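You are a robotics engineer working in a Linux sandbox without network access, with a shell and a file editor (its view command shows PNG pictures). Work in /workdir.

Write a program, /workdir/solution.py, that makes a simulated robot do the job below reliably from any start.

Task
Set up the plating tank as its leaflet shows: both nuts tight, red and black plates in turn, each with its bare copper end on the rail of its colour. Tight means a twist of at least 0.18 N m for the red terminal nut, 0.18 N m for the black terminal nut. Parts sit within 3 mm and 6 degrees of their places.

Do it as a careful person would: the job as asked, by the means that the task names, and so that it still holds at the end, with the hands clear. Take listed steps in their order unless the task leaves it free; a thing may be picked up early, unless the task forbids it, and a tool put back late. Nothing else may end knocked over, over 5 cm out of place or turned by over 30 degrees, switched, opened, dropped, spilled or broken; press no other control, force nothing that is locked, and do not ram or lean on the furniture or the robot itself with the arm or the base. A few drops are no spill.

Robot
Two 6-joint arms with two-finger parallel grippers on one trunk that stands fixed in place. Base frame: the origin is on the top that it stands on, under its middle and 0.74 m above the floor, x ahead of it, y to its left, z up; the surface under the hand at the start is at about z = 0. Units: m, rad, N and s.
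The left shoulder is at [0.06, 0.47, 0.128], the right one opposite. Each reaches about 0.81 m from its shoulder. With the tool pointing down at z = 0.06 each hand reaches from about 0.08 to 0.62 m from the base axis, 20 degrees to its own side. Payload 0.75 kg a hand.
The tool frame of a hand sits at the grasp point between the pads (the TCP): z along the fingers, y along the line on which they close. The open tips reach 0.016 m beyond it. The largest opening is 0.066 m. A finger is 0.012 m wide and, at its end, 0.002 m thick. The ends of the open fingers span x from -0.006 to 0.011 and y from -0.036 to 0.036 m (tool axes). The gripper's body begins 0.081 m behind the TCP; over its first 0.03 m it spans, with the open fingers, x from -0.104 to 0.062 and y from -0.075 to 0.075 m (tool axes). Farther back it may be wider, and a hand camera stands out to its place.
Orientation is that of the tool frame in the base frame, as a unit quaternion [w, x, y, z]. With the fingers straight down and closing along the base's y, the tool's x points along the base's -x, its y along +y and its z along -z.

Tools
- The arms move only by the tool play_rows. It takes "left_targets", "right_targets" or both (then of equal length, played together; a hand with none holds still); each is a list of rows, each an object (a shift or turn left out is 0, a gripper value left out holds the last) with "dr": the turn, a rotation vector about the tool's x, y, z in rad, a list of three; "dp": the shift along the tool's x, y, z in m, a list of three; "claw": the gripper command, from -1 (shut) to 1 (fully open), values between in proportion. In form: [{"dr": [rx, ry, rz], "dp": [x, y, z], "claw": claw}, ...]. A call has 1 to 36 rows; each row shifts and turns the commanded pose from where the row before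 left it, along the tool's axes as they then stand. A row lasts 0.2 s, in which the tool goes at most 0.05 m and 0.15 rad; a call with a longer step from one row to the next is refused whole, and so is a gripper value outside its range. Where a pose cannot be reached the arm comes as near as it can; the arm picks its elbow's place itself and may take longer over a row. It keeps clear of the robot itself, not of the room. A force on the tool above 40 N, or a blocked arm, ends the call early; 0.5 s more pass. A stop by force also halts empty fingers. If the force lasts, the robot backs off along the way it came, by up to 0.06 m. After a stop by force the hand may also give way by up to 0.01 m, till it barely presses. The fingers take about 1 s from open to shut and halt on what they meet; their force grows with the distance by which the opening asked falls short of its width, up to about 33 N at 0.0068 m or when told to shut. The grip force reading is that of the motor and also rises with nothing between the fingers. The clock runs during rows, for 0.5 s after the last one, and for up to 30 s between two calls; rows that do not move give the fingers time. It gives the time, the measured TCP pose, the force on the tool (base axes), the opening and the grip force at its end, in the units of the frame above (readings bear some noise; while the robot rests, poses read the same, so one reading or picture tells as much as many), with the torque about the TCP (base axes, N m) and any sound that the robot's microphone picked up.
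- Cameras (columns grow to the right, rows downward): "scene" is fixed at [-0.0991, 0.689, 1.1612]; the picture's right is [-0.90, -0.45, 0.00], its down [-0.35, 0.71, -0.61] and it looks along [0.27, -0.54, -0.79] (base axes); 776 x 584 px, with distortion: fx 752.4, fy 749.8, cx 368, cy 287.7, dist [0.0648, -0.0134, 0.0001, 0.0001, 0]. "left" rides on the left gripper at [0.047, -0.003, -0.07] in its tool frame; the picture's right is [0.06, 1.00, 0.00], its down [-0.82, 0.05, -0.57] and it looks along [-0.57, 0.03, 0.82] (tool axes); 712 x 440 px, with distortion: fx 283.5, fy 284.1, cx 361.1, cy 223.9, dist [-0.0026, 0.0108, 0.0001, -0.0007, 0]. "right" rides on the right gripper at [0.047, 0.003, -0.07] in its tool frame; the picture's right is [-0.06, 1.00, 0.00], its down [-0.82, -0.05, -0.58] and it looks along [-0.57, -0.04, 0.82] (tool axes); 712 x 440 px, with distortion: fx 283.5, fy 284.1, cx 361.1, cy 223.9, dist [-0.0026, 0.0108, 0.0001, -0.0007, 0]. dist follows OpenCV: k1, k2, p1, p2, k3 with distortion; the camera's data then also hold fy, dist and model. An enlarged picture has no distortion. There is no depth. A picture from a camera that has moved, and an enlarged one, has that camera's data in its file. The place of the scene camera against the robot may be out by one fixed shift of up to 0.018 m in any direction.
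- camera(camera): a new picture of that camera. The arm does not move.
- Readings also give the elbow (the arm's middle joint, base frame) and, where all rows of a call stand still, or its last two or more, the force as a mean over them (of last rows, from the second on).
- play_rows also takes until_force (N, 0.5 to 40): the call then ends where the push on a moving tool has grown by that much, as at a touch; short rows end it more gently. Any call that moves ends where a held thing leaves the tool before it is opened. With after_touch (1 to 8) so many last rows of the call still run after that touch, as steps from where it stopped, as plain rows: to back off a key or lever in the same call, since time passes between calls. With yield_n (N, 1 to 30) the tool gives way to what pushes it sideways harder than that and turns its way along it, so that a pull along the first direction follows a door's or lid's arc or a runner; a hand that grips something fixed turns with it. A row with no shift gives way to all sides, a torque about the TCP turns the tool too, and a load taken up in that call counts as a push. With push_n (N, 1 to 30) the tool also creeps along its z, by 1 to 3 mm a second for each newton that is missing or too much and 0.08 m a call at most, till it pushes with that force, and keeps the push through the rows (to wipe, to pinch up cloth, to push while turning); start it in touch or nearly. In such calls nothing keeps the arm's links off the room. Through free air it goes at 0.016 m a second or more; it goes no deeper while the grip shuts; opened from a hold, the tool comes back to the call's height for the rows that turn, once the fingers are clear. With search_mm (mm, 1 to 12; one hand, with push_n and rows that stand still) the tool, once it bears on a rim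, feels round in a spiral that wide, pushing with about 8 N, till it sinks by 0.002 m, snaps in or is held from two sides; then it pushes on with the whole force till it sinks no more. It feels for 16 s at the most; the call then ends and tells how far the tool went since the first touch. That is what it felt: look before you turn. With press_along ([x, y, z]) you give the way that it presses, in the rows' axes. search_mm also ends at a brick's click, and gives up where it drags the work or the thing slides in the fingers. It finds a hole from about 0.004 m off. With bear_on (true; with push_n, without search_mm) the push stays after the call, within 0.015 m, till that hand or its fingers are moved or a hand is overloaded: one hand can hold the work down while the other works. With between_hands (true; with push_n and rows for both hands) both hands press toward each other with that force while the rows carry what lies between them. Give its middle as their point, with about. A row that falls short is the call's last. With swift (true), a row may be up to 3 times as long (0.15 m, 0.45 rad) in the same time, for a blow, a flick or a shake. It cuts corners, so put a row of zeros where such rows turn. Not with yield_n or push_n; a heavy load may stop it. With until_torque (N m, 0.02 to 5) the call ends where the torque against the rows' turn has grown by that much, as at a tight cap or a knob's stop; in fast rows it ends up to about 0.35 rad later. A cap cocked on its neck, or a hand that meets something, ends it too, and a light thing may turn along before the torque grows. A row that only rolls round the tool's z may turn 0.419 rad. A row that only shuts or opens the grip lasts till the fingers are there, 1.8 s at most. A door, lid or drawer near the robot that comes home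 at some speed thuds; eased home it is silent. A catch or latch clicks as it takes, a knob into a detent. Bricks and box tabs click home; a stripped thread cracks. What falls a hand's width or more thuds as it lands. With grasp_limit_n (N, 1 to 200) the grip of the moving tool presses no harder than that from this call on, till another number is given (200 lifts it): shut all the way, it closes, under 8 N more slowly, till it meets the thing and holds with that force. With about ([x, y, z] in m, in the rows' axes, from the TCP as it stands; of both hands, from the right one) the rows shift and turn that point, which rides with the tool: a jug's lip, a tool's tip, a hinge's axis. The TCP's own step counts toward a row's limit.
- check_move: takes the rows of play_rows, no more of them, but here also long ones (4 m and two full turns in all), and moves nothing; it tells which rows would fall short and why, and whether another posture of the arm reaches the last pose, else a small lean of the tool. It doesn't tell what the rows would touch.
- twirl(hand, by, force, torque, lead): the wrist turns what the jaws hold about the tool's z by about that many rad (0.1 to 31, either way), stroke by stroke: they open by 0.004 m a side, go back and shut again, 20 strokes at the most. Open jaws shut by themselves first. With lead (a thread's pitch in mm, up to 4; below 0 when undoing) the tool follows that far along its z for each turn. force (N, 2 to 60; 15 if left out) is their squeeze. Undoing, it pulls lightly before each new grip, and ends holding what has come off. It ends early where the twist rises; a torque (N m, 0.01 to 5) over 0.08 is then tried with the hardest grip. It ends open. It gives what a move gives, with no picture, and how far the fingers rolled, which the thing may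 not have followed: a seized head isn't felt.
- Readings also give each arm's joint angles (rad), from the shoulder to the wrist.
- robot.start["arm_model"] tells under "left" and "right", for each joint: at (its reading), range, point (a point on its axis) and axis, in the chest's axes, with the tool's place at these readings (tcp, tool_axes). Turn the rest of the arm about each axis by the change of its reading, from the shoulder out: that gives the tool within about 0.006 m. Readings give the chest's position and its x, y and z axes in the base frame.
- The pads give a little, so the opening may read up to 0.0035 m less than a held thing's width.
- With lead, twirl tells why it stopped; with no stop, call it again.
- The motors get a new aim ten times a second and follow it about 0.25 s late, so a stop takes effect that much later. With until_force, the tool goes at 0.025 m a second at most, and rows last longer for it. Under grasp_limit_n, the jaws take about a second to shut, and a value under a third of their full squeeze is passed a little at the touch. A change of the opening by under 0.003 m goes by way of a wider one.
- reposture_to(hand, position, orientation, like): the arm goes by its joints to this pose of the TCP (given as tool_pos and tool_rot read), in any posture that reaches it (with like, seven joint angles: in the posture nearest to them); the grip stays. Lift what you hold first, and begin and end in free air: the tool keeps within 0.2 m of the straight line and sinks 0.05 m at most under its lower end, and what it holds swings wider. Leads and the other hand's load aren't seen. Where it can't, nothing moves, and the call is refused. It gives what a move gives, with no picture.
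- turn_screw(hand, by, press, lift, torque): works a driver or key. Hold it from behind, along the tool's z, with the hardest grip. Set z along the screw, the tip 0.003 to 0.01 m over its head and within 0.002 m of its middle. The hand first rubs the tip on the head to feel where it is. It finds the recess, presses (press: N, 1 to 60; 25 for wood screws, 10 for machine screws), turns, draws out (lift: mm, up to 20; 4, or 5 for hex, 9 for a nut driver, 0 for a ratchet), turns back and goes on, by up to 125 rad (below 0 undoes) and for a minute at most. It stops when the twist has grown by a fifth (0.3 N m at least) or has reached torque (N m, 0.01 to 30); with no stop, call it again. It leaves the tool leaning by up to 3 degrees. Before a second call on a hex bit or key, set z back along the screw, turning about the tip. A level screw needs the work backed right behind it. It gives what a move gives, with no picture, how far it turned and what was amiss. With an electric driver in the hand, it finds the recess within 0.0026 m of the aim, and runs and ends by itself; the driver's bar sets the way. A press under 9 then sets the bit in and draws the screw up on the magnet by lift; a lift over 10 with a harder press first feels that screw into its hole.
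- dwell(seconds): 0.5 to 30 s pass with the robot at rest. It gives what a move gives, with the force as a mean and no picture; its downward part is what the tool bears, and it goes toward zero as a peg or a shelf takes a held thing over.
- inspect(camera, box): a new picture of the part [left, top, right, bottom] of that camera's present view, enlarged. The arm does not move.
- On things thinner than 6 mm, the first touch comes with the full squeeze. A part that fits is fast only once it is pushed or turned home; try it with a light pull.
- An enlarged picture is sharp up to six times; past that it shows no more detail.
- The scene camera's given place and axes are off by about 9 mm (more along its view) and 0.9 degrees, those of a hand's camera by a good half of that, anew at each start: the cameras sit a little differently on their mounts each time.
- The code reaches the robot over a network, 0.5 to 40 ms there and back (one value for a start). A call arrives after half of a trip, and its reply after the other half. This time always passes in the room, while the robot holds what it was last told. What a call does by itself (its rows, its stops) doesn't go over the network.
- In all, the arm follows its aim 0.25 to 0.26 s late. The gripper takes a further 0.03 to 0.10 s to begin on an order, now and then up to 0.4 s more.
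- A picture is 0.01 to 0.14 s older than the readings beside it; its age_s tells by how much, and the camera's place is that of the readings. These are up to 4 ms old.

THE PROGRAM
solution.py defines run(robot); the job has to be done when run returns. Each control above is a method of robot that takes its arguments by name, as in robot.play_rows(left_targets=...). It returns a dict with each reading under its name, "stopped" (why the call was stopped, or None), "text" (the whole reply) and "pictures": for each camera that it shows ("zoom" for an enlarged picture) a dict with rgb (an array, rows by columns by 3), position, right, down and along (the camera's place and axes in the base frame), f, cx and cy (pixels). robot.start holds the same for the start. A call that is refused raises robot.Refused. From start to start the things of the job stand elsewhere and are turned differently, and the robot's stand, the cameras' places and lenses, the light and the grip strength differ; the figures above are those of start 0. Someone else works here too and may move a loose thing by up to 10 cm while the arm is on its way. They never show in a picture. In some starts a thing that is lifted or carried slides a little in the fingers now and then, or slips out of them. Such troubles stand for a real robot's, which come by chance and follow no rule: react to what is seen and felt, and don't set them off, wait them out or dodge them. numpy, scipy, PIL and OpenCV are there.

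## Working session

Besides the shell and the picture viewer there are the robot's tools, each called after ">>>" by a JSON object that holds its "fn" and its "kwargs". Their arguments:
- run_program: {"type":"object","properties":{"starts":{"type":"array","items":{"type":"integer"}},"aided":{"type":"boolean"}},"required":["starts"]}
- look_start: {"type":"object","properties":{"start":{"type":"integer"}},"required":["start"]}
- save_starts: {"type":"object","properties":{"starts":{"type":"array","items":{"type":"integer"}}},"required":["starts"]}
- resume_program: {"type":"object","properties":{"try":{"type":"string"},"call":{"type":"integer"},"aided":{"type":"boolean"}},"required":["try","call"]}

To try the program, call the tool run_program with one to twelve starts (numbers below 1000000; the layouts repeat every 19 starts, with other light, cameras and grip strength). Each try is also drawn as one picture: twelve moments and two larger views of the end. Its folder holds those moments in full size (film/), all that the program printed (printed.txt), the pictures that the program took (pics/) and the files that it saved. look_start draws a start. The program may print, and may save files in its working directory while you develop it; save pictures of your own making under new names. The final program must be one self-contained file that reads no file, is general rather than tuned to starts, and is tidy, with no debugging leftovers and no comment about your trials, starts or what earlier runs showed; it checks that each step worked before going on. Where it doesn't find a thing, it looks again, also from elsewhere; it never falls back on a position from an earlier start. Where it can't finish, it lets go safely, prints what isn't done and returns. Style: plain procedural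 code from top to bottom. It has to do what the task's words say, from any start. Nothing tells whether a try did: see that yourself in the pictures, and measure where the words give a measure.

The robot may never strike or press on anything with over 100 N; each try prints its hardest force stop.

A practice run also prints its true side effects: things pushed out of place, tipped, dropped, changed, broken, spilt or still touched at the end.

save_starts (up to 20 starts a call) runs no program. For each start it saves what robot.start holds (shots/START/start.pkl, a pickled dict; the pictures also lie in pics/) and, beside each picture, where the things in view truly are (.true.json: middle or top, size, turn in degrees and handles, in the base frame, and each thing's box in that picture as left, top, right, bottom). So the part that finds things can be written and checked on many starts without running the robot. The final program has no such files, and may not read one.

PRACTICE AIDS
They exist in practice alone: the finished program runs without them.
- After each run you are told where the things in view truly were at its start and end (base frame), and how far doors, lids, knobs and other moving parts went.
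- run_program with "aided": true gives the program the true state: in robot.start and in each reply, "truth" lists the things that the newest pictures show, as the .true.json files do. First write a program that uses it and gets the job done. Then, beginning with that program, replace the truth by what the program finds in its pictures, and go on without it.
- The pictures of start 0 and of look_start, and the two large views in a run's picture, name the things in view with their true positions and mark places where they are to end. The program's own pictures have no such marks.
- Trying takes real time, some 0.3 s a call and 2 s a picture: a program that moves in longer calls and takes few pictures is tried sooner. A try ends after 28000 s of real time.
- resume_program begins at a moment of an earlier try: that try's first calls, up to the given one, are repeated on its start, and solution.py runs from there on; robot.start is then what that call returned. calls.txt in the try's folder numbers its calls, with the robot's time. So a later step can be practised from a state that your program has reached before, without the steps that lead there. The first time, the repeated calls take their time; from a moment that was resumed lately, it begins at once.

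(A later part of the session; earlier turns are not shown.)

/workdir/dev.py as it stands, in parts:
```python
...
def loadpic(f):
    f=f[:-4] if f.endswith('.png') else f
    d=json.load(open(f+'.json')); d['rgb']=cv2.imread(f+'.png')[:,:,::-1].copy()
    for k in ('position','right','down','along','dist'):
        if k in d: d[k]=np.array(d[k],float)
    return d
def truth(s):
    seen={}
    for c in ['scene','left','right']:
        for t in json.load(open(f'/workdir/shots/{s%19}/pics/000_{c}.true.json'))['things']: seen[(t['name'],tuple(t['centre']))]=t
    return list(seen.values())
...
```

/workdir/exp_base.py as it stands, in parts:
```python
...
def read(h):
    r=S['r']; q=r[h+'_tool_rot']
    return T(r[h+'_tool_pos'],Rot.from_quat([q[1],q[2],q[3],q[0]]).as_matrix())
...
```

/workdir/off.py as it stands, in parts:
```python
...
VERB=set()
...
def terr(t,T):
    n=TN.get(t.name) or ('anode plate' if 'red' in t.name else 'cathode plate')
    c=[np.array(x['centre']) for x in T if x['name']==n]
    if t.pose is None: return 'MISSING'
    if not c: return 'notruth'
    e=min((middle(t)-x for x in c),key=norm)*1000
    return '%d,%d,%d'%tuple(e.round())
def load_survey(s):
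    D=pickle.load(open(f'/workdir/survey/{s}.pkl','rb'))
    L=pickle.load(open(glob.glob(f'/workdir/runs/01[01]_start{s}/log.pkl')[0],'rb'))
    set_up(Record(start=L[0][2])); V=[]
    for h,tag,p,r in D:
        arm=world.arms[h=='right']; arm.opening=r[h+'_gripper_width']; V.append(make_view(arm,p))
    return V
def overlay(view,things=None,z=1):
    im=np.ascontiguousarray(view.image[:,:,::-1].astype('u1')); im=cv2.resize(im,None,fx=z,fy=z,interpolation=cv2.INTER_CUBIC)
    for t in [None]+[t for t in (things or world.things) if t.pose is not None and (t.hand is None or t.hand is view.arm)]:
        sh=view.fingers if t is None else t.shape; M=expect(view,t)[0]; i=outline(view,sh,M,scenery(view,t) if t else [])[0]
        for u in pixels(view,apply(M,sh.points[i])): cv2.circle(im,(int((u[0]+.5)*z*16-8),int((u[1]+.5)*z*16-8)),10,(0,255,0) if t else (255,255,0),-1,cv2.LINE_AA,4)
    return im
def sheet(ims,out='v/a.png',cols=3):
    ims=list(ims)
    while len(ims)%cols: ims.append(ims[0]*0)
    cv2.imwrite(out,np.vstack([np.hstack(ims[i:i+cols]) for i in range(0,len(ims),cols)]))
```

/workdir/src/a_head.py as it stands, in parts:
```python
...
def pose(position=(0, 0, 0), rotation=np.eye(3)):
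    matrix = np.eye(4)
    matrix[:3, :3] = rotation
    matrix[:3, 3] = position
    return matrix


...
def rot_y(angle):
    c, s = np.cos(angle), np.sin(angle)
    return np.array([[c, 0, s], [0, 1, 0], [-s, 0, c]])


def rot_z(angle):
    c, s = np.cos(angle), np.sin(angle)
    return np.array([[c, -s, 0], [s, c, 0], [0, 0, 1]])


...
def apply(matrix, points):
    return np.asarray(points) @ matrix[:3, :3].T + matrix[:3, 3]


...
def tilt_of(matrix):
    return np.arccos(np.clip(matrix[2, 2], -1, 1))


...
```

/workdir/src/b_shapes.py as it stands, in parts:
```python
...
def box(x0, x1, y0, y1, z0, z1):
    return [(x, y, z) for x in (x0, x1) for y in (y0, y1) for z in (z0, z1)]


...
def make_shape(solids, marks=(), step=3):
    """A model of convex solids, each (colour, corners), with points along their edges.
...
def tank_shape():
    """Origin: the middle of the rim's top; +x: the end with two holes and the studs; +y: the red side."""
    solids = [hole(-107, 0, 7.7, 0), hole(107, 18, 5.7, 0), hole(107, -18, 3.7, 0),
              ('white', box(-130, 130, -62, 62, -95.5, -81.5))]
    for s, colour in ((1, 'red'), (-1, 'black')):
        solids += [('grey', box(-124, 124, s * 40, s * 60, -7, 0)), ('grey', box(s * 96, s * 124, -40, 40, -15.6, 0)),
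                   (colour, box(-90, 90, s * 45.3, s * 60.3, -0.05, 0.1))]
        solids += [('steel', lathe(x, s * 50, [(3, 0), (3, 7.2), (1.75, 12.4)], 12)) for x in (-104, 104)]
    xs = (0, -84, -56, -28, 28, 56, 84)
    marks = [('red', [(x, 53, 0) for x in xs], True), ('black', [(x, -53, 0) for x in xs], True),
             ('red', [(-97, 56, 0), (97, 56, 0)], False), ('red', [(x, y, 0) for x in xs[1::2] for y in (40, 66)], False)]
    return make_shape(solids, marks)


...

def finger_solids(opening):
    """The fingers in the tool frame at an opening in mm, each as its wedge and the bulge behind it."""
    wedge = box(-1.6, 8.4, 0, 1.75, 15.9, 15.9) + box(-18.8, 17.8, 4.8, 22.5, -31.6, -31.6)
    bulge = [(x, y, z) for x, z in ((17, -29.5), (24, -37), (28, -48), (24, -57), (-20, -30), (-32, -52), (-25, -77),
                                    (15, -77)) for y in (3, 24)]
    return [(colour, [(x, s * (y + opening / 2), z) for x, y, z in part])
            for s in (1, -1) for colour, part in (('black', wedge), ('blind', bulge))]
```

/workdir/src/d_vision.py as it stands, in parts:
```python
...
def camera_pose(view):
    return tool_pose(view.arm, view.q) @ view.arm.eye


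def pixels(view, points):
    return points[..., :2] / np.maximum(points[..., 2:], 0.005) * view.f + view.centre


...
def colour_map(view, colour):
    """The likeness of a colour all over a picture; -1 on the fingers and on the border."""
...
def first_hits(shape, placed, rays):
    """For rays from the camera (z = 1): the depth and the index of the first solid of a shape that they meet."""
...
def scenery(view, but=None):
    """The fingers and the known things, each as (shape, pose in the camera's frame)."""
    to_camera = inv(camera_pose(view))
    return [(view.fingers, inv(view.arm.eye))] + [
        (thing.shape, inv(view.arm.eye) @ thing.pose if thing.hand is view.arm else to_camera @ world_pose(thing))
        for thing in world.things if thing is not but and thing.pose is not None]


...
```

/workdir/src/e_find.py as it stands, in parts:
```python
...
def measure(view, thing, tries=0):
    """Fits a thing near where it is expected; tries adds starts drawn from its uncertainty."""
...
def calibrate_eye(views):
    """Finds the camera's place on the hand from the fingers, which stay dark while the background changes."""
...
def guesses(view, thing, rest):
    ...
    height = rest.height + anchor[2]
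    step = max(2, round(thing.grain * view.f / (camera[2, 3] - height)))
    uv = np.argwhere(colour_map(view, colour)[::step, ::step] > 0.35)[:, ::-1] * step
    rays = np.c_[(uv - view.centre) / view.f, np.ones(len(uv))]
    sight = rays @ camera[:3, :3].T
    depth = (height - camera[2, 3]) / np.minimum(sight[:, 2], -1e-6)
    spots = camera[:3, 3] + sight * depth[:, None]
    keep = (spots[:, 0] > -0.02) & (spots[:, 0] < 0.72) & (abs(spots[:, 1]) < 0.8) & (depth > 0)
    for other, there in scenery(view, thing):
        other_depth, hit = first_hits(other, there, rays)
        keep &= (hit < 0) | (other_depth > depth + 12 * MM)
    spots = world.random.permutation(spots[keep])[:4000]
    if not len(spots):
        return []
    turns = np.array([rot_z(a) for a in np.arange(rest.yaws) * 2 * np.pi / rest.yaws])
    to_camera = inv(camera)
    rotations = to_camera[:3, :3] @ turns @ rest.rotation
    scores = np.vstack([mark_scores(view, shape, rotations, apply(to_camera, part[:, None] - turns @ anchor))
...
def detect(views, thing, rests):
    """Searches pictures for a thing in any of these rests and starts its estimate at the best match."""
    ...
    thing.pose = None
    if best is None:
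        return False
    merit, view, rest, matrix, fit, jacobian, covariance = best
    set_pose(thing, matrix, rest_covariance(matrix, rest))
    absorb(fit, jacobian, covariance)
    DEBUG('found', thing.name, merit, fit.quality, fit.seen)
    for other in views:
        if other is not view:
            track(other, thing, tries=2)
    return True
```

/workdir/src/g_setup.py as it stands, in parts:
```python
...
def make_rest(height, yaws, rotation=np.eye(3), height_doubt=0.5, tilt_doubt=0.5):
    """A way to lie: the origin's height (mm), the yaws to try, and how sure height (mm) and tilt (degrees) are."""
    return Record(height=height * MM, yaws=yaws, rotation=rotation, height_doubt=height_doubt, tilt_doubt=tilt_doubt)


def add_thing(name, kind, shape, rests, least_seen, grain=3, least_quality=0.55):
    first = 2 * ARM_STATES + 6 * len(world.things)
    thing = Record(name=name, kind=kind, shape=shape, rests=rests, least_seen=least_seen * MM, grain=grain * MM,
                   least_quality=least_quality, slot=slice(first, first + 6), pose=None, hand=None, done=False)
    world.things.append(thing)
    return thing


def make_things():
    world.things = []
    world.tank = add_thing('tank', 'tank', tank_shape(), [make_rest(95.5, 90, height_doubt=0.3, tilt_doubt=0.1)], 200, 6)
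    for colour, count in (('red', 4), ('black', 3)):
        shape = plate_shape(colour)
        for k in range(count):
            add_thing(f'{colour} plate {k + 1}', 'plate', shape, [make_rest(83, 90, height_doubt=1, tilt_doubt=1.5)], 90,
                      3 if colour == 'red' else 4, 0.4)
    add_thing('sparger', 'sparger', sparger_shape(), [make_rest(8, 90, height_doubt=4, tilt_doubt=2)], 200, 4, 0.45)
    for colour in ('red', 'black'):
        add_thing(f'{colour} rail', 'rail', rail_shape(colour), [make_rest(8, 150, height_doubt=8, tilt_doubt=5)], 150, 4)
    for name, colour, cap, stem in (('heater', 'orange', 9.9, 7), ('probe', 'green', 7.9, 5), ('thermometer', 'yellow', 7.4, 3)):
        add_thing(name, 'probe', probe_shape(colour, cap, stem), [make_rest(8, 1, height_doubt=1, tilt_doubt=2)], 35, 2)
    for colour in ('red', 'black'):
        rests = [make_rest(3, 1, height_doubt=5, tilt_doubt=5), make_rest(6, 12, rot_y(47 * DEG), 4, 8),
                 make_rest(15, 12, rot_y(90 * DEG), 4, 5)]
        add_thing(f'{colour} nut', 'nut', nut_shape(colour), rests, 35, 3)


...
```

View /workdir/v/a.png

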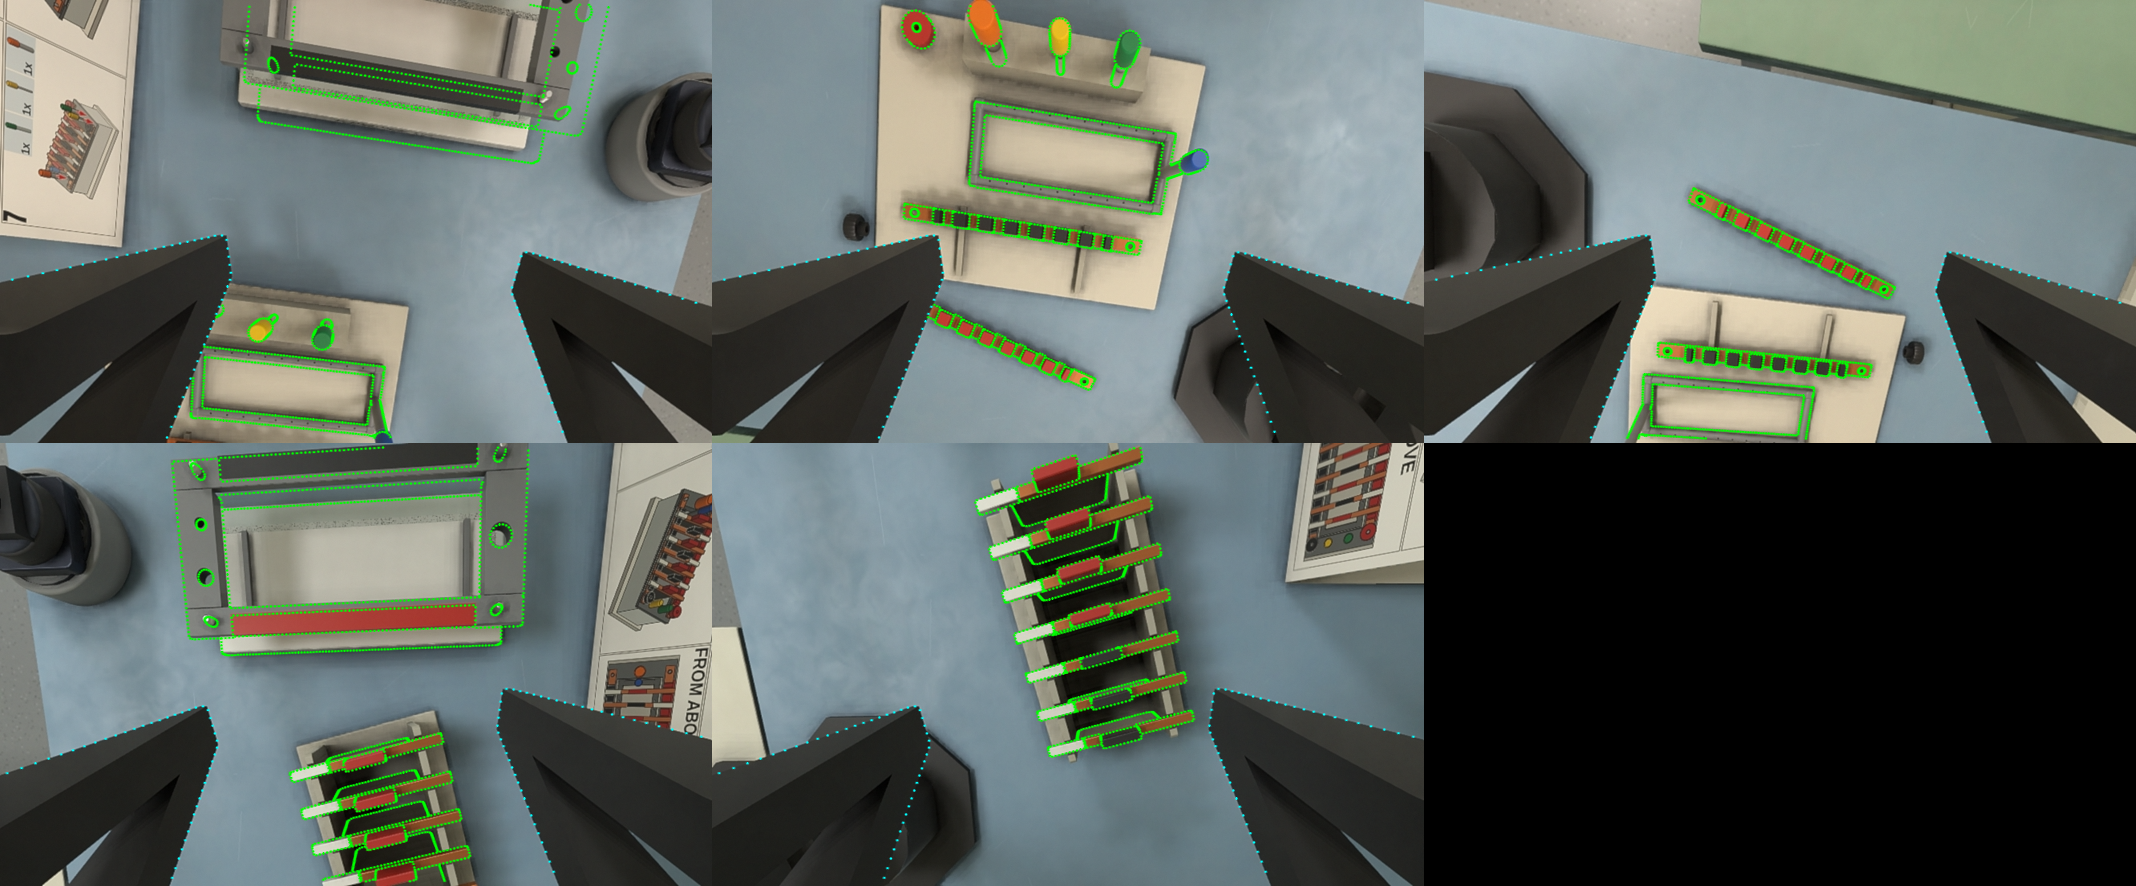

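```bash
cd /workdir; python - <<'E'
import cv2,numpy as np
ims=[]
for s in range(19):
    im=cv2.imread(f'shots/{s}/pics/000_scene.png')[20:440,0:480].copy(); cv2.putText(im,str(s),(5,20),0,.7,(0,0,255),2); ims.append(cv2.resize(im,(400,350),interpolation=cv2.INTER_AREA))
ims.append(ims[0]*0)
cv2.imwrite('v/a.png',np.vstack([np.hstack(ims[i:i+5]) for i in range(0,20,5)]))
E
```

```text
(no output)
```

View /workdir/v/a.png

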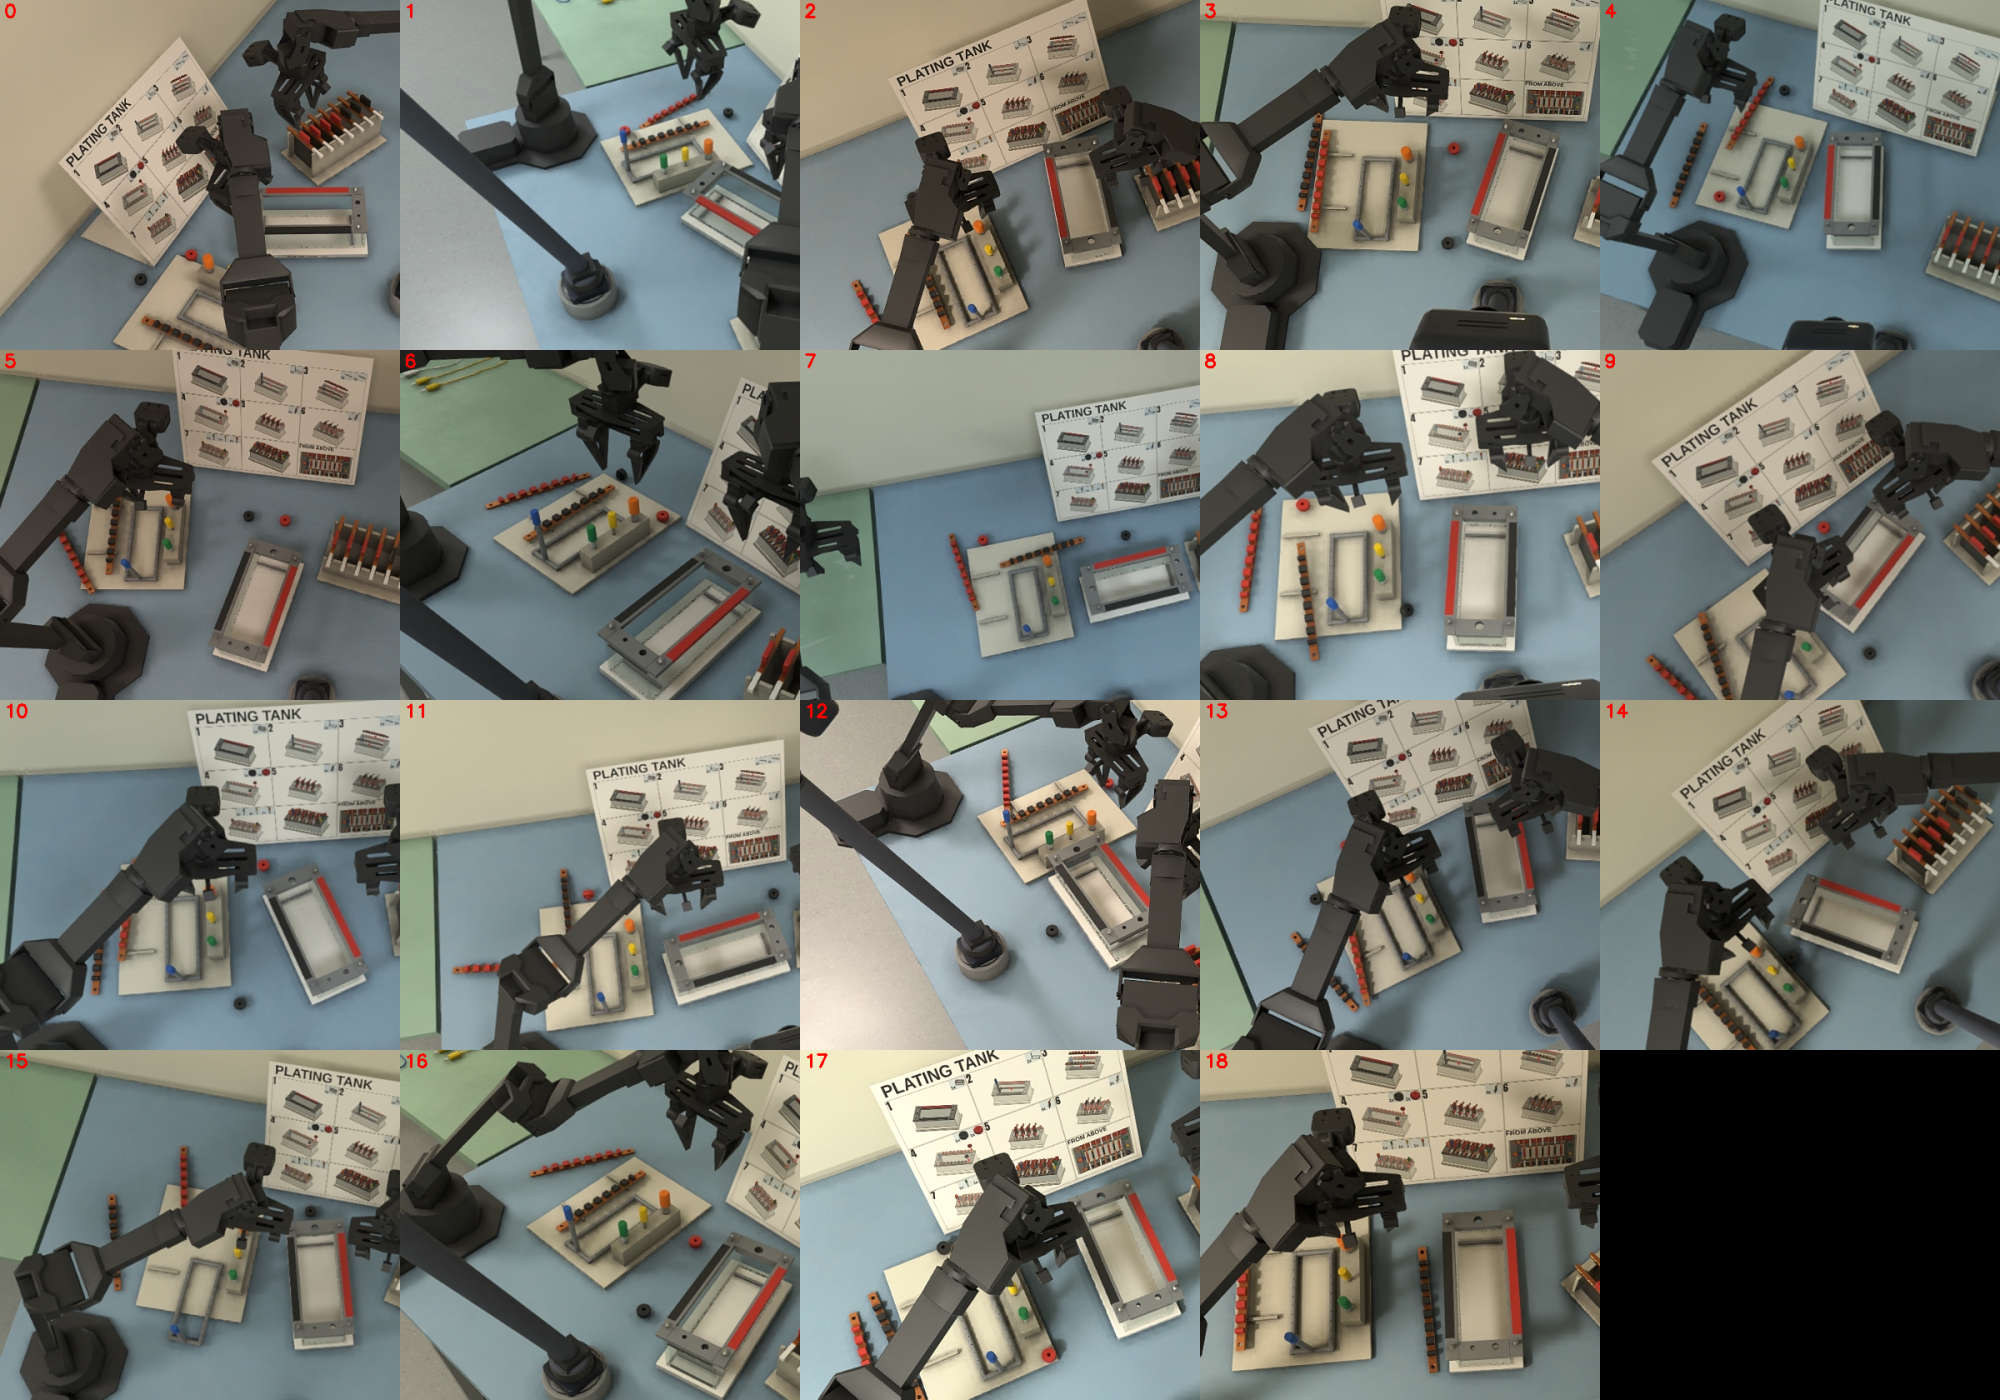

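```bash
cd /workdir; cat > t12.py <<'E'
from off import *
from dev import loadpic
from scipy.optimize import least_squares
def ray(p,uv):
    K=np.array([[p['f'] if 'f' in p else p['fx'],0,p['cx']],[0,p['fy'],p['cy']],[0,0,1]])
    n=cv2.undistortPoints(np.array(uv,float).reshape(-1,1,2),K,p['dist'])[:,0]
    return n[:,:1]*p['right']+n[:,1:]*p['down']+p['along']
# corners in the 400x350 tiles: TL,TR,BR,BL
C={0:[(60,162),(181,38),None,(153,263)],2:[(888-800,78),None,(1128-800,117),(944-800,183)],5:[None,(376,9),(354,135),(184,107)],11:[(186,70),(383,40),(383,161),(218,185)],7:[(235,62),None,None,(258,171)],9:[(52,111),None,None,(150,230)]}
for s,c in C.items():
    p=loadpic(f'shots/{s}/pics/000_scene'); i=[k for k in range(4) if c[k]]
    uv=np.array([c[k] for k in i])*1.2+[0,20]; R=ray(p,uv)
    for k,r in zip(i,R):
        if k>=2: print(s,k,(p['position']+r*(0.003-p['position'][2])/r[2]).round(3))
    if len(i)>=3:
        def f(x):
            M=pose([x[0],x[1],0.003],rot_z(x[2])@rot_y(x[3])); P=apply(M,[[0,x[4],x[5]],[0,-x[4],x[5]],[0,-x[4],0],[0,x[4],0]])[i]-p['position']
            return np.cross(P,R/norm(R,axis=1)[:,None]).ravel()
        o=least_squares(f,[.5,0,0,.5,.16,.24]); print(s,o.x,np.degrees(o.x[2:4]),o.cost)
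# top-down mosaics from the survey
ims=[]
for s in range(19):
    V=load_survey(s); X,Y=np.meshgrid(np.arange(.68,.30,-.002),np.arange(.36,-.36,-.002),indexing='ij'); out=np.zeros(X.shape+(3,),'u1')
    for v in [V[4],V[1],V[3],V[0]]:
        uv=pixels(v,apply(inv(camera_pose(v)),np.stack([X,Y,0*X],-1))).astype('f4'); im=cv2.remap(v.image,uv,None,cv2.INTER_LINEAR); m=cv2.remap(colour_map(v,0),uv,None,cv2.INTER_NEAREST,borderValue=-1)>=0
        m&=(Y>-.0) if v.arm.name=='left' else (Y<.15); out[m]=im[m][:,::-1]
    for x in (.45,.5,.55): out[int((.68-x)/.002),::3]=(0,0,255)
    for y in (-.2,0,.2): out[::3,int((.36-y)/.002)]=(0,0,255)
    cv2.putText(out,str(s),(5,20),0,.7,(0,255,255),2); ims.append(out)
sheet(ims,cols=4)
E
python t12.py
```

```text
0 3 [0.55  0.146 0.003]
0 [ 0.5542 -0.072   0.0185  0.5426  0.2178  0.2979] [ 1.0616 31.0873] 4.7996242253720256e-18
2 2 [ 0.509 -0.174  0.003]
2 3 [0.546 0.27  0.003]
2 [ 0.5275  0.0478 -0.0811  0.2304  0.2227  0.3386] [-4.6487 13.2004] 2.4443821627104428e-24
5 2 [ 0.549 -0.044  0.003]
5 3 [0.582 0.388 0.003]
5 [ 0.5658  0.1723 -0.0767 -0.4611  0.2165  1.071 ] [ -4.3918 -26.4198] 2.211178224744214e-31
11 2 [ 0.467 -0.191  0.003]
11 3 [0.472 0.207 0.003]
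11 [0.4694 0.0116 0.008  0.392  0.2012 0.3194] [ 0.4581 22.4595] 5.5381742466740165e-05
7 3 [0.545 0.054 0.003]
9 3 [0.481 0.248 0.003]
```

View /workdir/v/a.png

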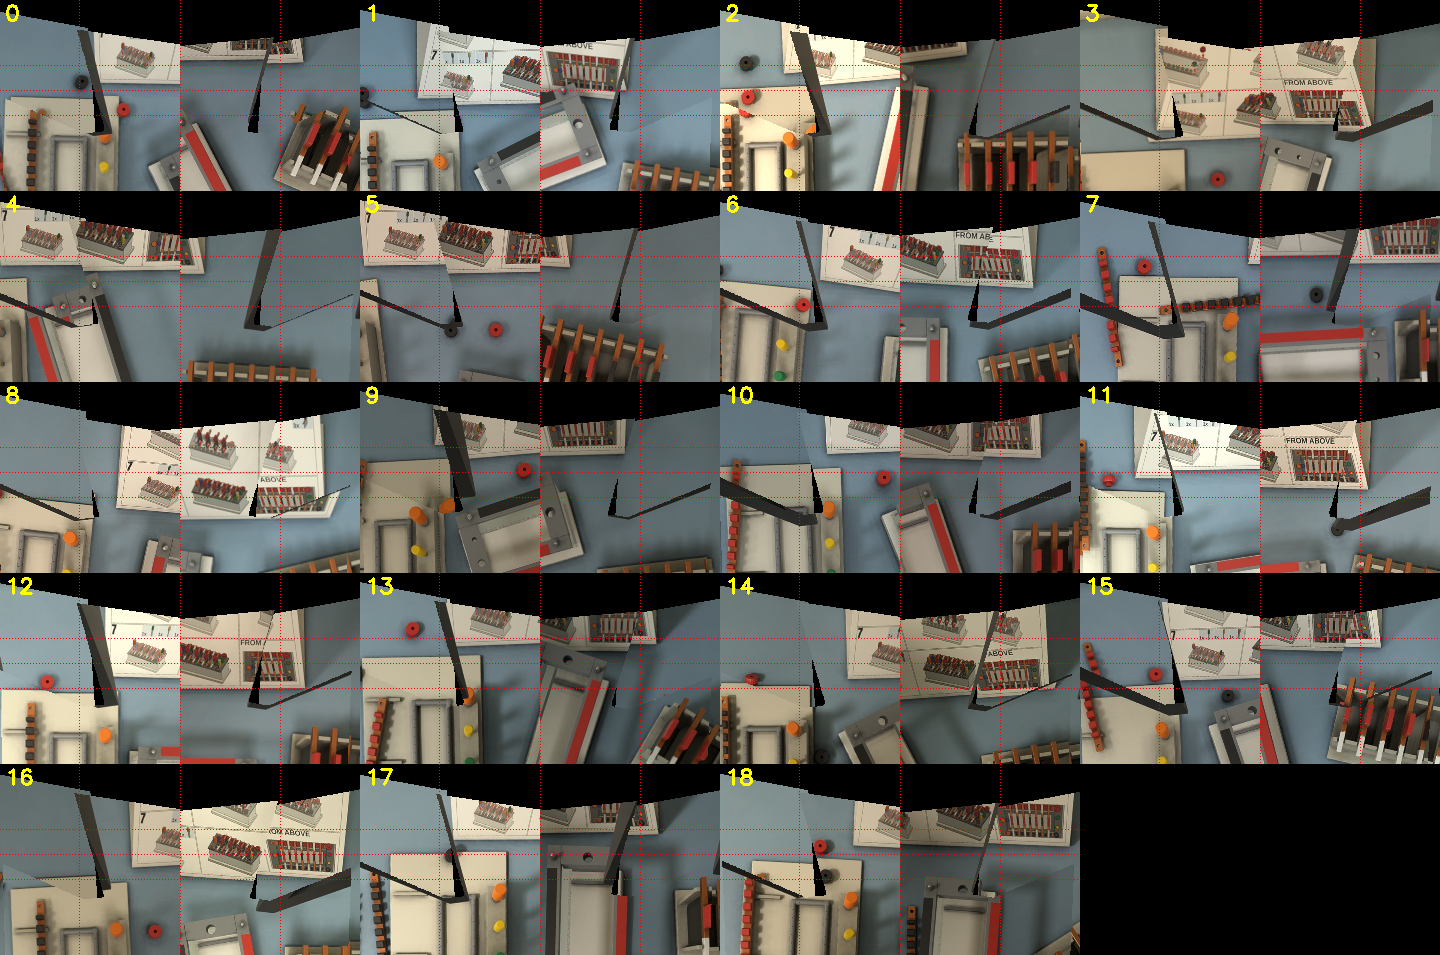

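```bash
cd /workdir; python - <<'E'
import cv2,numpy as np
a=cv2.imread('shots/11/pics/000_scene.png')[50:270,200:490]; b=cv2.imread('shots/2/pics/000_scene.png')[10:270,90:420]
a=cv2.resize(a,None,fx=3,fy=3,interpolation=cv2.INTER_CUBIC); b=cv2.resize(b,None,fx=3,fy=3,interpolation=cv2.INTER_CUBIC)
a=np.pad(a,((0,b.shape[0]-a.shape[0]),(0,0),(0,0)))
cv2.imwrite('v/a.png',np.hstack([a,b]))
E
```

```text
(no output)
```

View /workdir/v/a.png

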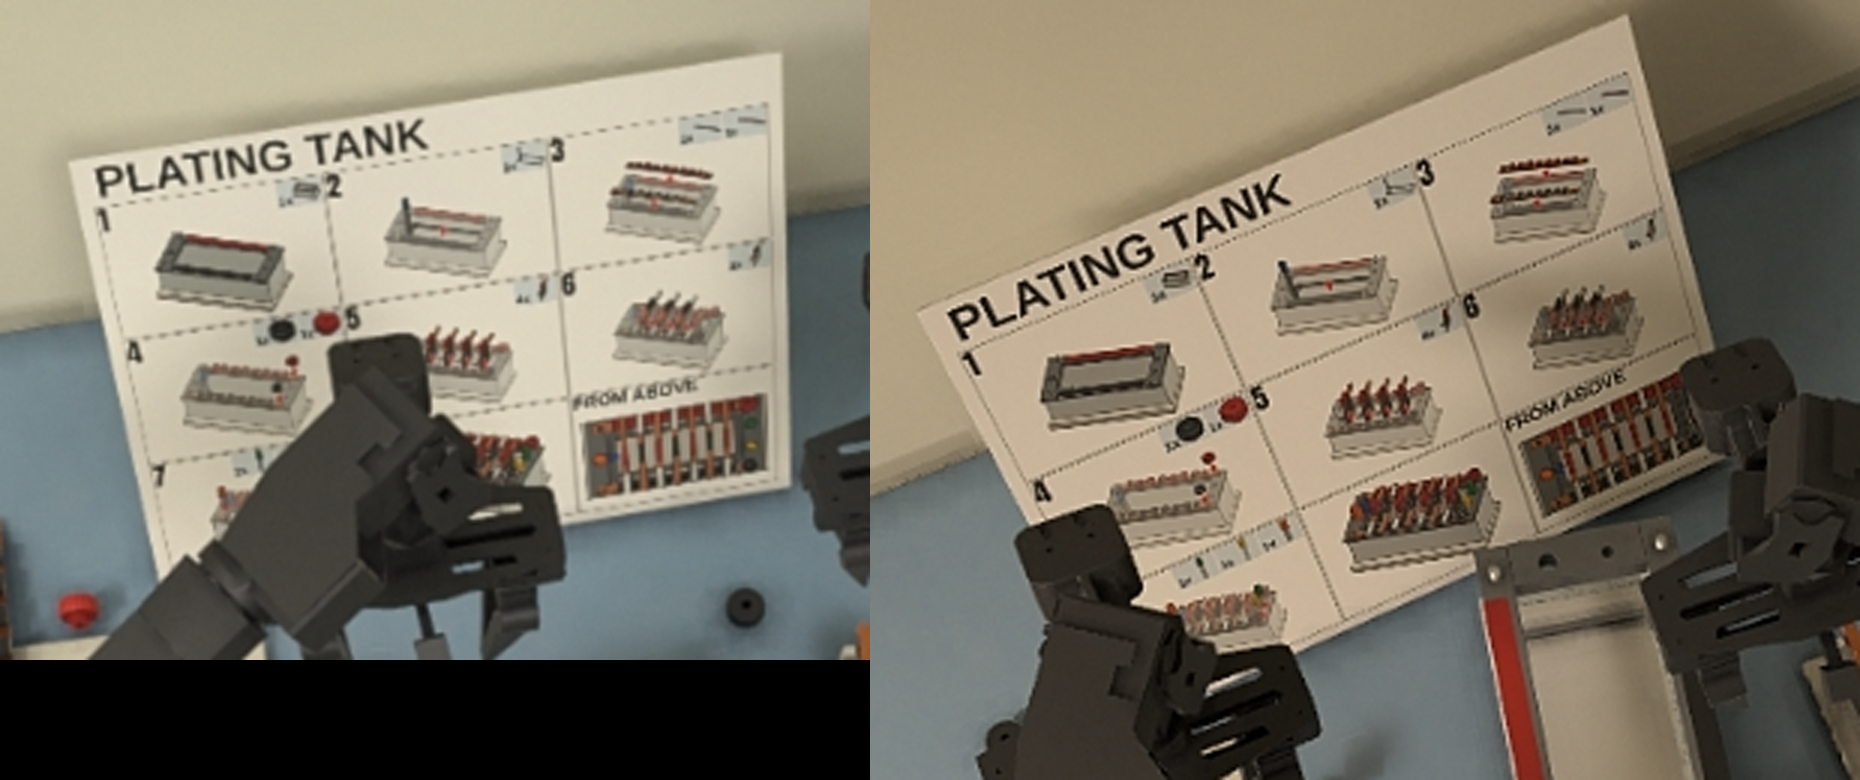

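```bash
cd /workdir; cat > t12.py <<'E'
from off import *
from dev import loadpic
from scipy.optimize import least_squares
def proj(p,P):
    K=np.array([[p['f'],0,p['cx']],[0,p['fy'],p['cy']],[0,0,1]]); R=np.array([p['right'],p['down'],p['along']])
    return cv2.projectPoints(((P-p['position'])@R.T).reshape(-1,3),np.zeros(3),np.zeros(3),K,p['dist'])[0].reshape(P.shape[:-1]+(2,))
D={11:((200,50),{'TL':(68,161),'TR':(780,52),'BR':(791,487),'L':(155,570),'B':(566,526)}),2:((90,10),{'TL':(47,310),'TR':(757,13),'R':(838,335),'B':(425,650),'B2':(830,465),'L':(155,522)})}
ims=[]
for s,(o,c) in D.items():
    p=loadpic(f'shots/{s}/pics/000_scene')
    def f(x):
        M=pose([x[0],x[1],0.003],rot_z(x[2])@rot_y(x[3])); w,h=x[4:6]; r=[]
        for k,(n,uv) in enumerate(c.items()):
            t=x[6+k]; q={'TL':[0,w,h],'TR':[0,-w,h],'BR':[0,-w,0],'L':[0,w,t],'R':[0,-w,t],'B':[0,t,0],'B2':[0,t,0]}[n]
            r+=list(proj(p,apply(M,[q]))[0]-((np.array(uv)+.5)/3-.5+o))
        return np.r_[r,x[6:]*1e-3]
    z=least_squares(f,[.5,0,0,.5,.2,.3]+[0]*len(c)); x=z.x; print(s,x[:6],np.degrees(x[2:4]),z.cost)
    M=pose([x[0],x[1],0.003],rot_z(x[2])@rot_y(x[3])); Z,Y=np.meshgrid(np.arange(.32,-.02,-.0005),np.arange(.24,-.24,-.0005),indexing='ij')
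    im=cv2.remap(p['rgb'][:,:,::-1].copy(),proj(p,apply(M,np.stack([0*Y,Y,Z],-1))).astype('f4'),None,cv2.INTER_CUBIC)
    for v in np.arange(-.2,.31,.05): im[int((.32-v)/.0005)%680,::4]=(0,0,255); im[::4,int((.24-v)/.0005)%960]=(0,0,255)
    ims.append(im)
sheet(ims,cols=2)
E
python t12.py
```

```text
11 [0.4658 0.0122 0.0109 0.5485 0.2116 0.3002] [ 0.6234 31.4261] 0.241589946306928
2 [0.5232 0.0592 0.0052 0.4883 0.209  0.305 ] [ 0.2984 27.9786] 1.2395577822395136
```

View /workdir/v/a.png

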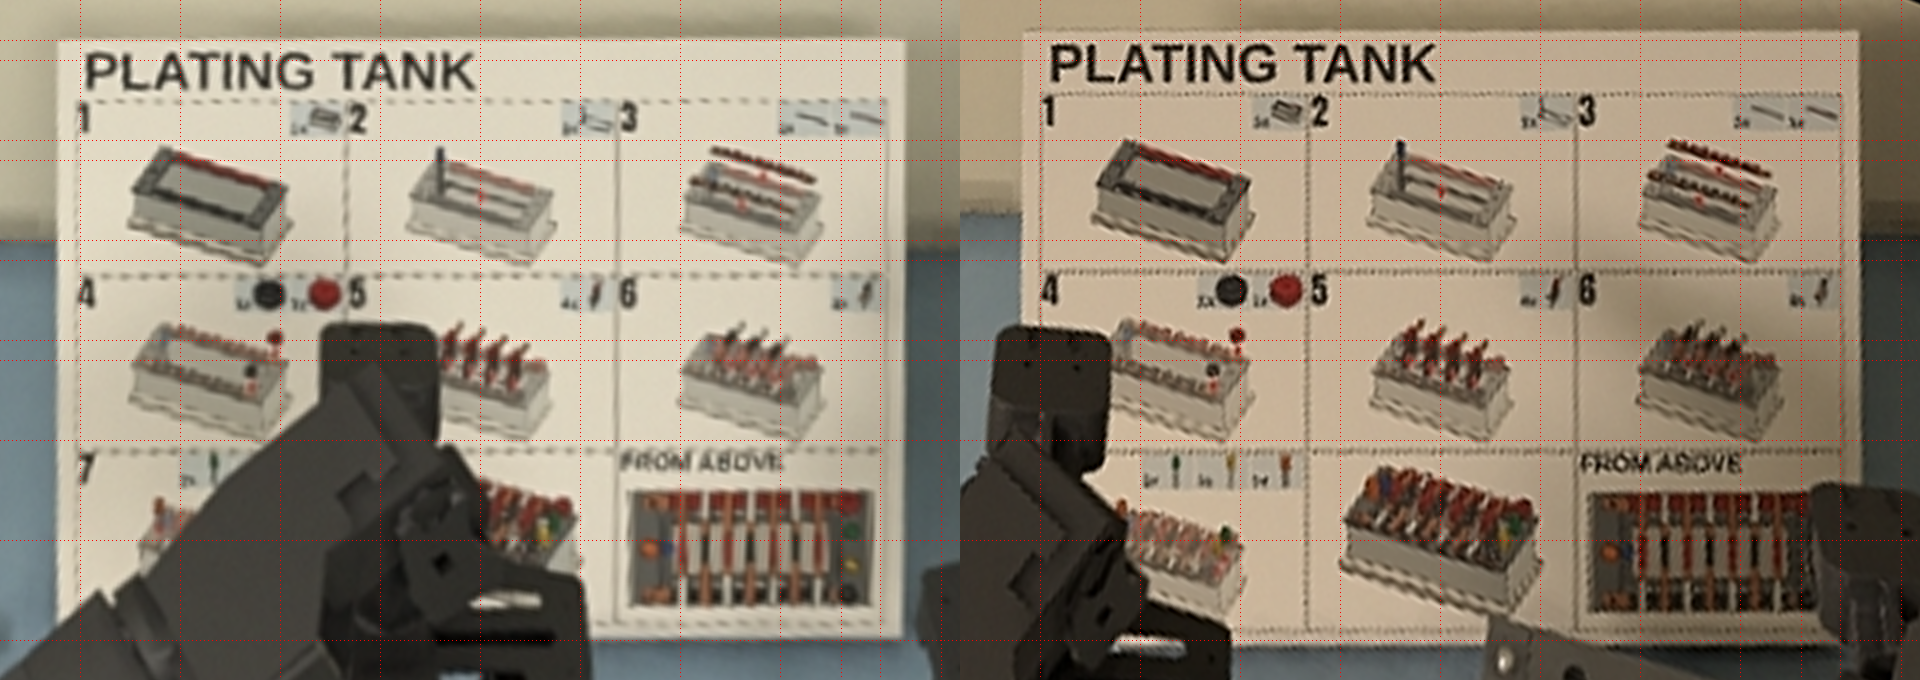

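```bash
cd /workdir; export OMP_NUM_THREADS=1 OPENBLAS_NUM_THREADS=1; python - <<'E'
p='src/b_shapes.py'; s=open(p).read()
s=s.replace('''def finger_solids(opening):''','''def leaflet_shape():
    """Origin: the middle of the lower edge; z up the board, which faces -x."""
    paper = [(0, y, 4) for y in (0, -180, -90, 90, 180)] + [(0, y, z) for y in (190, 75, -66, -204) for z in (50, 130)]
    drawings = [(0, y, z) for y in (-85, -135, -185) for z in (28, 66)] + [(0, y, 62) for y in (-25, 0, 25)]
    beside = [(-10, y, -10) for y in (0, -180, -90, 90, 180)] + [(0, y, z) for y in (-225, 225) for z in (20, 70)]
    return make_shape([('white', box(0, 1, -210, 210, 0, 300))],
                      [('white', paper, True), ('white', drawings, False), ('white', beside, False)], step=6)


def finger_solids(opening):''')
s=s.replace("xs = (0, -84, -56, -28, 28, 56, 84)","xs = (12, -81, -60, -36, -12, 36, 60, 81)")
open(p,'w').write(s)
p='src/g_setup.py'; s=open(p).read()
s=s.replace('''    for colour, count in (('red', 4)''','''    add_thing('leaflet', 'leaflet', leaflet_shape(), [make_rest(3, 90, rot_y(30 * DEG), 2, 1)], 100, 10, 0.35)
    for colour, count in (('red', 4)''')
s=s.replace("    make_things()\n","    make_things()\n    world.stands = []\n")
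open(p,'w').write(s)
p='src/e_find.py'; s=open(p).read()
s=s.replace("""    for other, there in scenery(view, thing):
        other_depth, hit = first_hits(other, there, rays)""","""    stands = [(stand, inv(camera) @ there) for kind, stand, there in world.stands if kind != thing.kind]
    for other, there in scenery(view, thing) + stands:
        other_depth, hit = first_hits(other, there, rays)""")
s=s.replace("        if other is not view:\n","        if other is not view and thing.kind != 'leaflet':\n")
s+='''def note_stands(kind, half_length, half_width, height):
    """Puts a box (mm) where the upright things of a kind stand in a row: the plates' rack or the probes' holder."""
    spots = np.array([thing.pose[:3, 3] for thing in world.things if thing.kind == kind and thing.pose is not None
                      and not thing.done and thing.hand is None and tilt_of(thing.pose) < 15 * DEG])
    if len(spots) > 1:
        middle = spots.mean(0) * [1, 1, 0]
        along = np.linalg.svd((spots - middle)[:, :2])[2][0]
        reach = (spots - middle)[:, :2] @ along / MM
        shape = make_shape([('white', box(reach.min() - half_length, reach.max() + half_length, -half_width, half_width,
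                                          0, height))])
        world.stands = [stand for stand in world.stands if stand[0] != kind]
        world.stands.append((kind, shape, pose(middle, rot_z(np.arctan2(along[1], along[0])))))


def find_things(views, things):
    for thing in things:
        thing.pose = None
    for thing in things:
        if thing.kind == 'sparger':
            note_stands('plate', 22, 52, 80)
        if thing.kind == 'nut':
            note_stands('probe', 24, 18, 45)
        detect(views, thing, thing.rests)


'''
open(p,'w').write(s)
E
cat > t11.py <<'E'
from off import *
import off
for a in sys.argv[2:]: VERB.add(a)
for s in eval(sys.argv[1]):
    V=load_survey(s); T=truth(s); t0=time.time(); out=[]
    for arm in world.arms: calibrate_eye([v for v in V if v.arm is arm])
    find_things(V,world.things)
    def show(t):
        if t.kind=='leaflet': return 'leaf:'+(str(t.pose[:2,3].round(2)) if t.pose is not None else 'MISSING')
        e=terr(t,T)
        if e=='notruth': return ''
        if e!='MISSING' and np.abs(eval(e)).max()<22: return ('%s tilt%d'%(t.name,tilt_of(t.pose)/DEG) if tilt_of(t.pose)>.2 else '')
        return t.name+':'+e
    print(s,' '.join(filter(None,map(show,world.things))),'time %.1f'%(time.time()-t0),flush=True)
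    pickle.dump(dict(things=[t.pose for t in world.things],stands=world.stands),open(f'survey/est{s}.pkl','wb'))
    sheet([overlay(v) for v in V],f'v/s{s}.png')
E
python t11.py "range(0,19,2)" > /tmp/a.txt 2>&1 & python t11.py "range(1,19,2)" > /tmp/b.txt 2>&1; wait; cat /tmp/a.txt /tmp/b.txt | sort -n
```

```text
                           ~~~~~~~~~~~~~^^^^^^^^^^^^^^^^^^^^^^^^^^^^^^^^
                           ~~~~~~~~~~~~~^^^^^^^^^^^^^^^^^^^^^^^^^^^^^^^^
    for arm in world.arms: calibrate_eye([v for v in V if v.arm is arm])
    for arm in world.arms: calibrate_eye([v for v in V if v.arm is arm])
    raise Trouble(f'the {view.arm.name} camera does not show its fingers')
    raise Trouble(f'the {view.arm.name} camera does not show its fingers')
  File "/workdir/src/e_find.py", line 54, in calibrate_eye
  File "/workdir/src/e_find.py", line 54, in calibrate_eye
  File "/workdir/t11.py", line 6, in <module>
  File "/workdir/t11.py", line 6, in <module>
0 leaf:MISSING red nut tilt51 black nut:10,-436,6 time 11.5
Traceback (most recent call last):
Traceback (most recent call last):
off.Trouble: the left camera does not show its fingers
off.Trouble: the right camera does not show its fingers
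1 leaf:[0.25 0.36] sparger:MISSING heater:MISSING red nut tilt56 black nut:-2,-399,6 time 12.4
3 leaf:[0.19 0.41] black plate 2:MISSING black plate 3:MISSING sparger:MISSING red rail:MISSING black nut:319,-253,2 time 9.3
5 leaf:[ 0.54 -0.01] red nut tilt48 black nut:136,-117,3 time 11.8
7 leaf:MISSING sparger:MISSING red nut tilt48 black nut:98,-140,6 time 13.8
```

```bash
cd /workdir; export OMP_NUM_THREADS=1 OPENBLAS_NUM_THREADS=1; cat > t13.py <<'E'
from off import *
ims=[]
for s in range(19):
    V=load_survey(s); o=[]
    for arm in world.arms:
        views=[v for v in V if v.arm is arm]; view = Record(**vars(views[0])); view.image = np.max([v.image for v in views], axis=0)
        fit = measure(view, None, tries=25); o.append('%.2f %.3f %s'%(fit.quality,fit.seen,(fit.delta*1000).round(1)))
        if fit.quality<.85:
            im=view.image[:,:,::-1].astype('u1').copy()
            for u,k in zip(fit.uv,fit.ok): cv2.circle(im,tuple(u.round().astype(int)),2,(0,255,0) if k else (0,0,255),-1)
            cv2.putText(im,f'{s}{arm.name}',(5,20),0,.7,(0,255,255),2); ims.append(im[::1,::1])
    print(s,*o)
sheet(ims[:6])
E
python t13.py
```

```text
0 1.00 0.190 [ 1.1 -0.4  7.4 10.6  0.9  0. ] 1.00 0.139 [  5.1  -0.9 -11.4  -2.4  -2.2  -1.8]
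1 1.00 0.176 [-3.4 -1.   2.9  0.9 -2.8  1.4] 1.00 0.176 [-0.7  5.4  2.1 -4.7  1.6 -4.7]
2 1.00 0.192 [ 3.  -0.5  8.4  7.7  4.4 -4.1] 0.65 0.107 [ 2.2 -2.5 -2.1 -0.2 -2.7  4.1]
3 1.00 0.149 [ 0.8  3.1 -7.4  0.1 -6.6 -0.9] 1.00 0.186 [-3.6 -2.4  5.9 -3.8 -3.8  1. ]
4 1.00 0.151 [ 0.7  3.2 -7.2  3.8 -3.1 -1.4] 1.00 0.172 [ 5.2 -2.9 -0.2 -1.8 -5.8 -0. ]
5 1.00 0.180 [-0.6  1.5  3.2  4.5  6.7  2.1] 1.00 0.153 [ 4.3 -2.3 -6.6 -5.  -0.3 -4.3]
6 1.00 0.180 [ 1.3  3.   3.3  3.6 -6.1 -1.2] 1.00 0.172 [-1.5 -2.5  2.1  0.4  0.  -0.2]
7 1.00 0.167 [ 4.4  7.3 -1.5  1.3 -1.6  3.8] 0.99 0.145 [ 7.1  1.  -9.6 -2.2  8.   1.1]
8 1.00 0.155 [ 0.1  2.7 -5.4 -3.4 -3.6 10. ] 1.00 0.165 [-1.1 -0.  -1.  -2.4 -6.3  3.2]
9 0.63 0.107 [ 7.2 -0.6 -1.  -0.3 -5.  11. ] 1.00 0.159 [ 2.7 -2.8 -4.2 -7.  -3.2 15.1]
10 1.00 0.186 [ -5.8   3.2   7.4   1.2 -11.4  -5.5] 1.00 0.184 [-8.2  0.2  5.4 -1.6 -1.7  0.3]
11 1.00 0.178 [-0.4 -2.1  2.4  3.6  7.3  3. ] 1.00 0.182 [-3.8 -4.3  4.   0.2  1.4  2.1]
12 1.00 0.172 [ 7.5  1.6 -0.2  4.3  3.1 -8.1] 1.00 0.186 [-1.6 -0.3  6.   1.9  2.9 -2.9]
13 1.00 0.165 [ 3.  -2.1 -1.   2.7  1.1  2.3] 0.60 0.101 [ -4.2   6.5   3.5   1.1  -0.7 -10.1]
14 1.00 0.172 [-1.8 -1.7  0.7 -1.4 -4.   1.8] 1.00 0.192 [-2.1  0.9 10.7  2.8 -1.9 -1. ]
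15 1.00 0.184 [-0.6  3.6  6.5  2.6 -4.6 -3.1] 1.00 0.176 [-0.1 -0.9  1.5 -4.8 -2.1  2.4]
16 1.00 0.161 [ 5.4 -1.3 -4.1  0.2  3.7 -1.6] 1.00 0.188 [-6.4 -3.7  7.1  2.6  1.8 -3.6]
17 1.00 0.184 [  1.5   1.9   4.    8.1   6.4 -11. ] 1.00 0.155 [  7.2   0.9  -6.6 -11.5  -4.1   3.6]
18 1.00 0.159 [-3.4  0.7 -2.3  3.1 -1.4  3.6] 1.00 0.176 [ 0.3  1.4  1.4  4.5 -1.1 -4. ]
```

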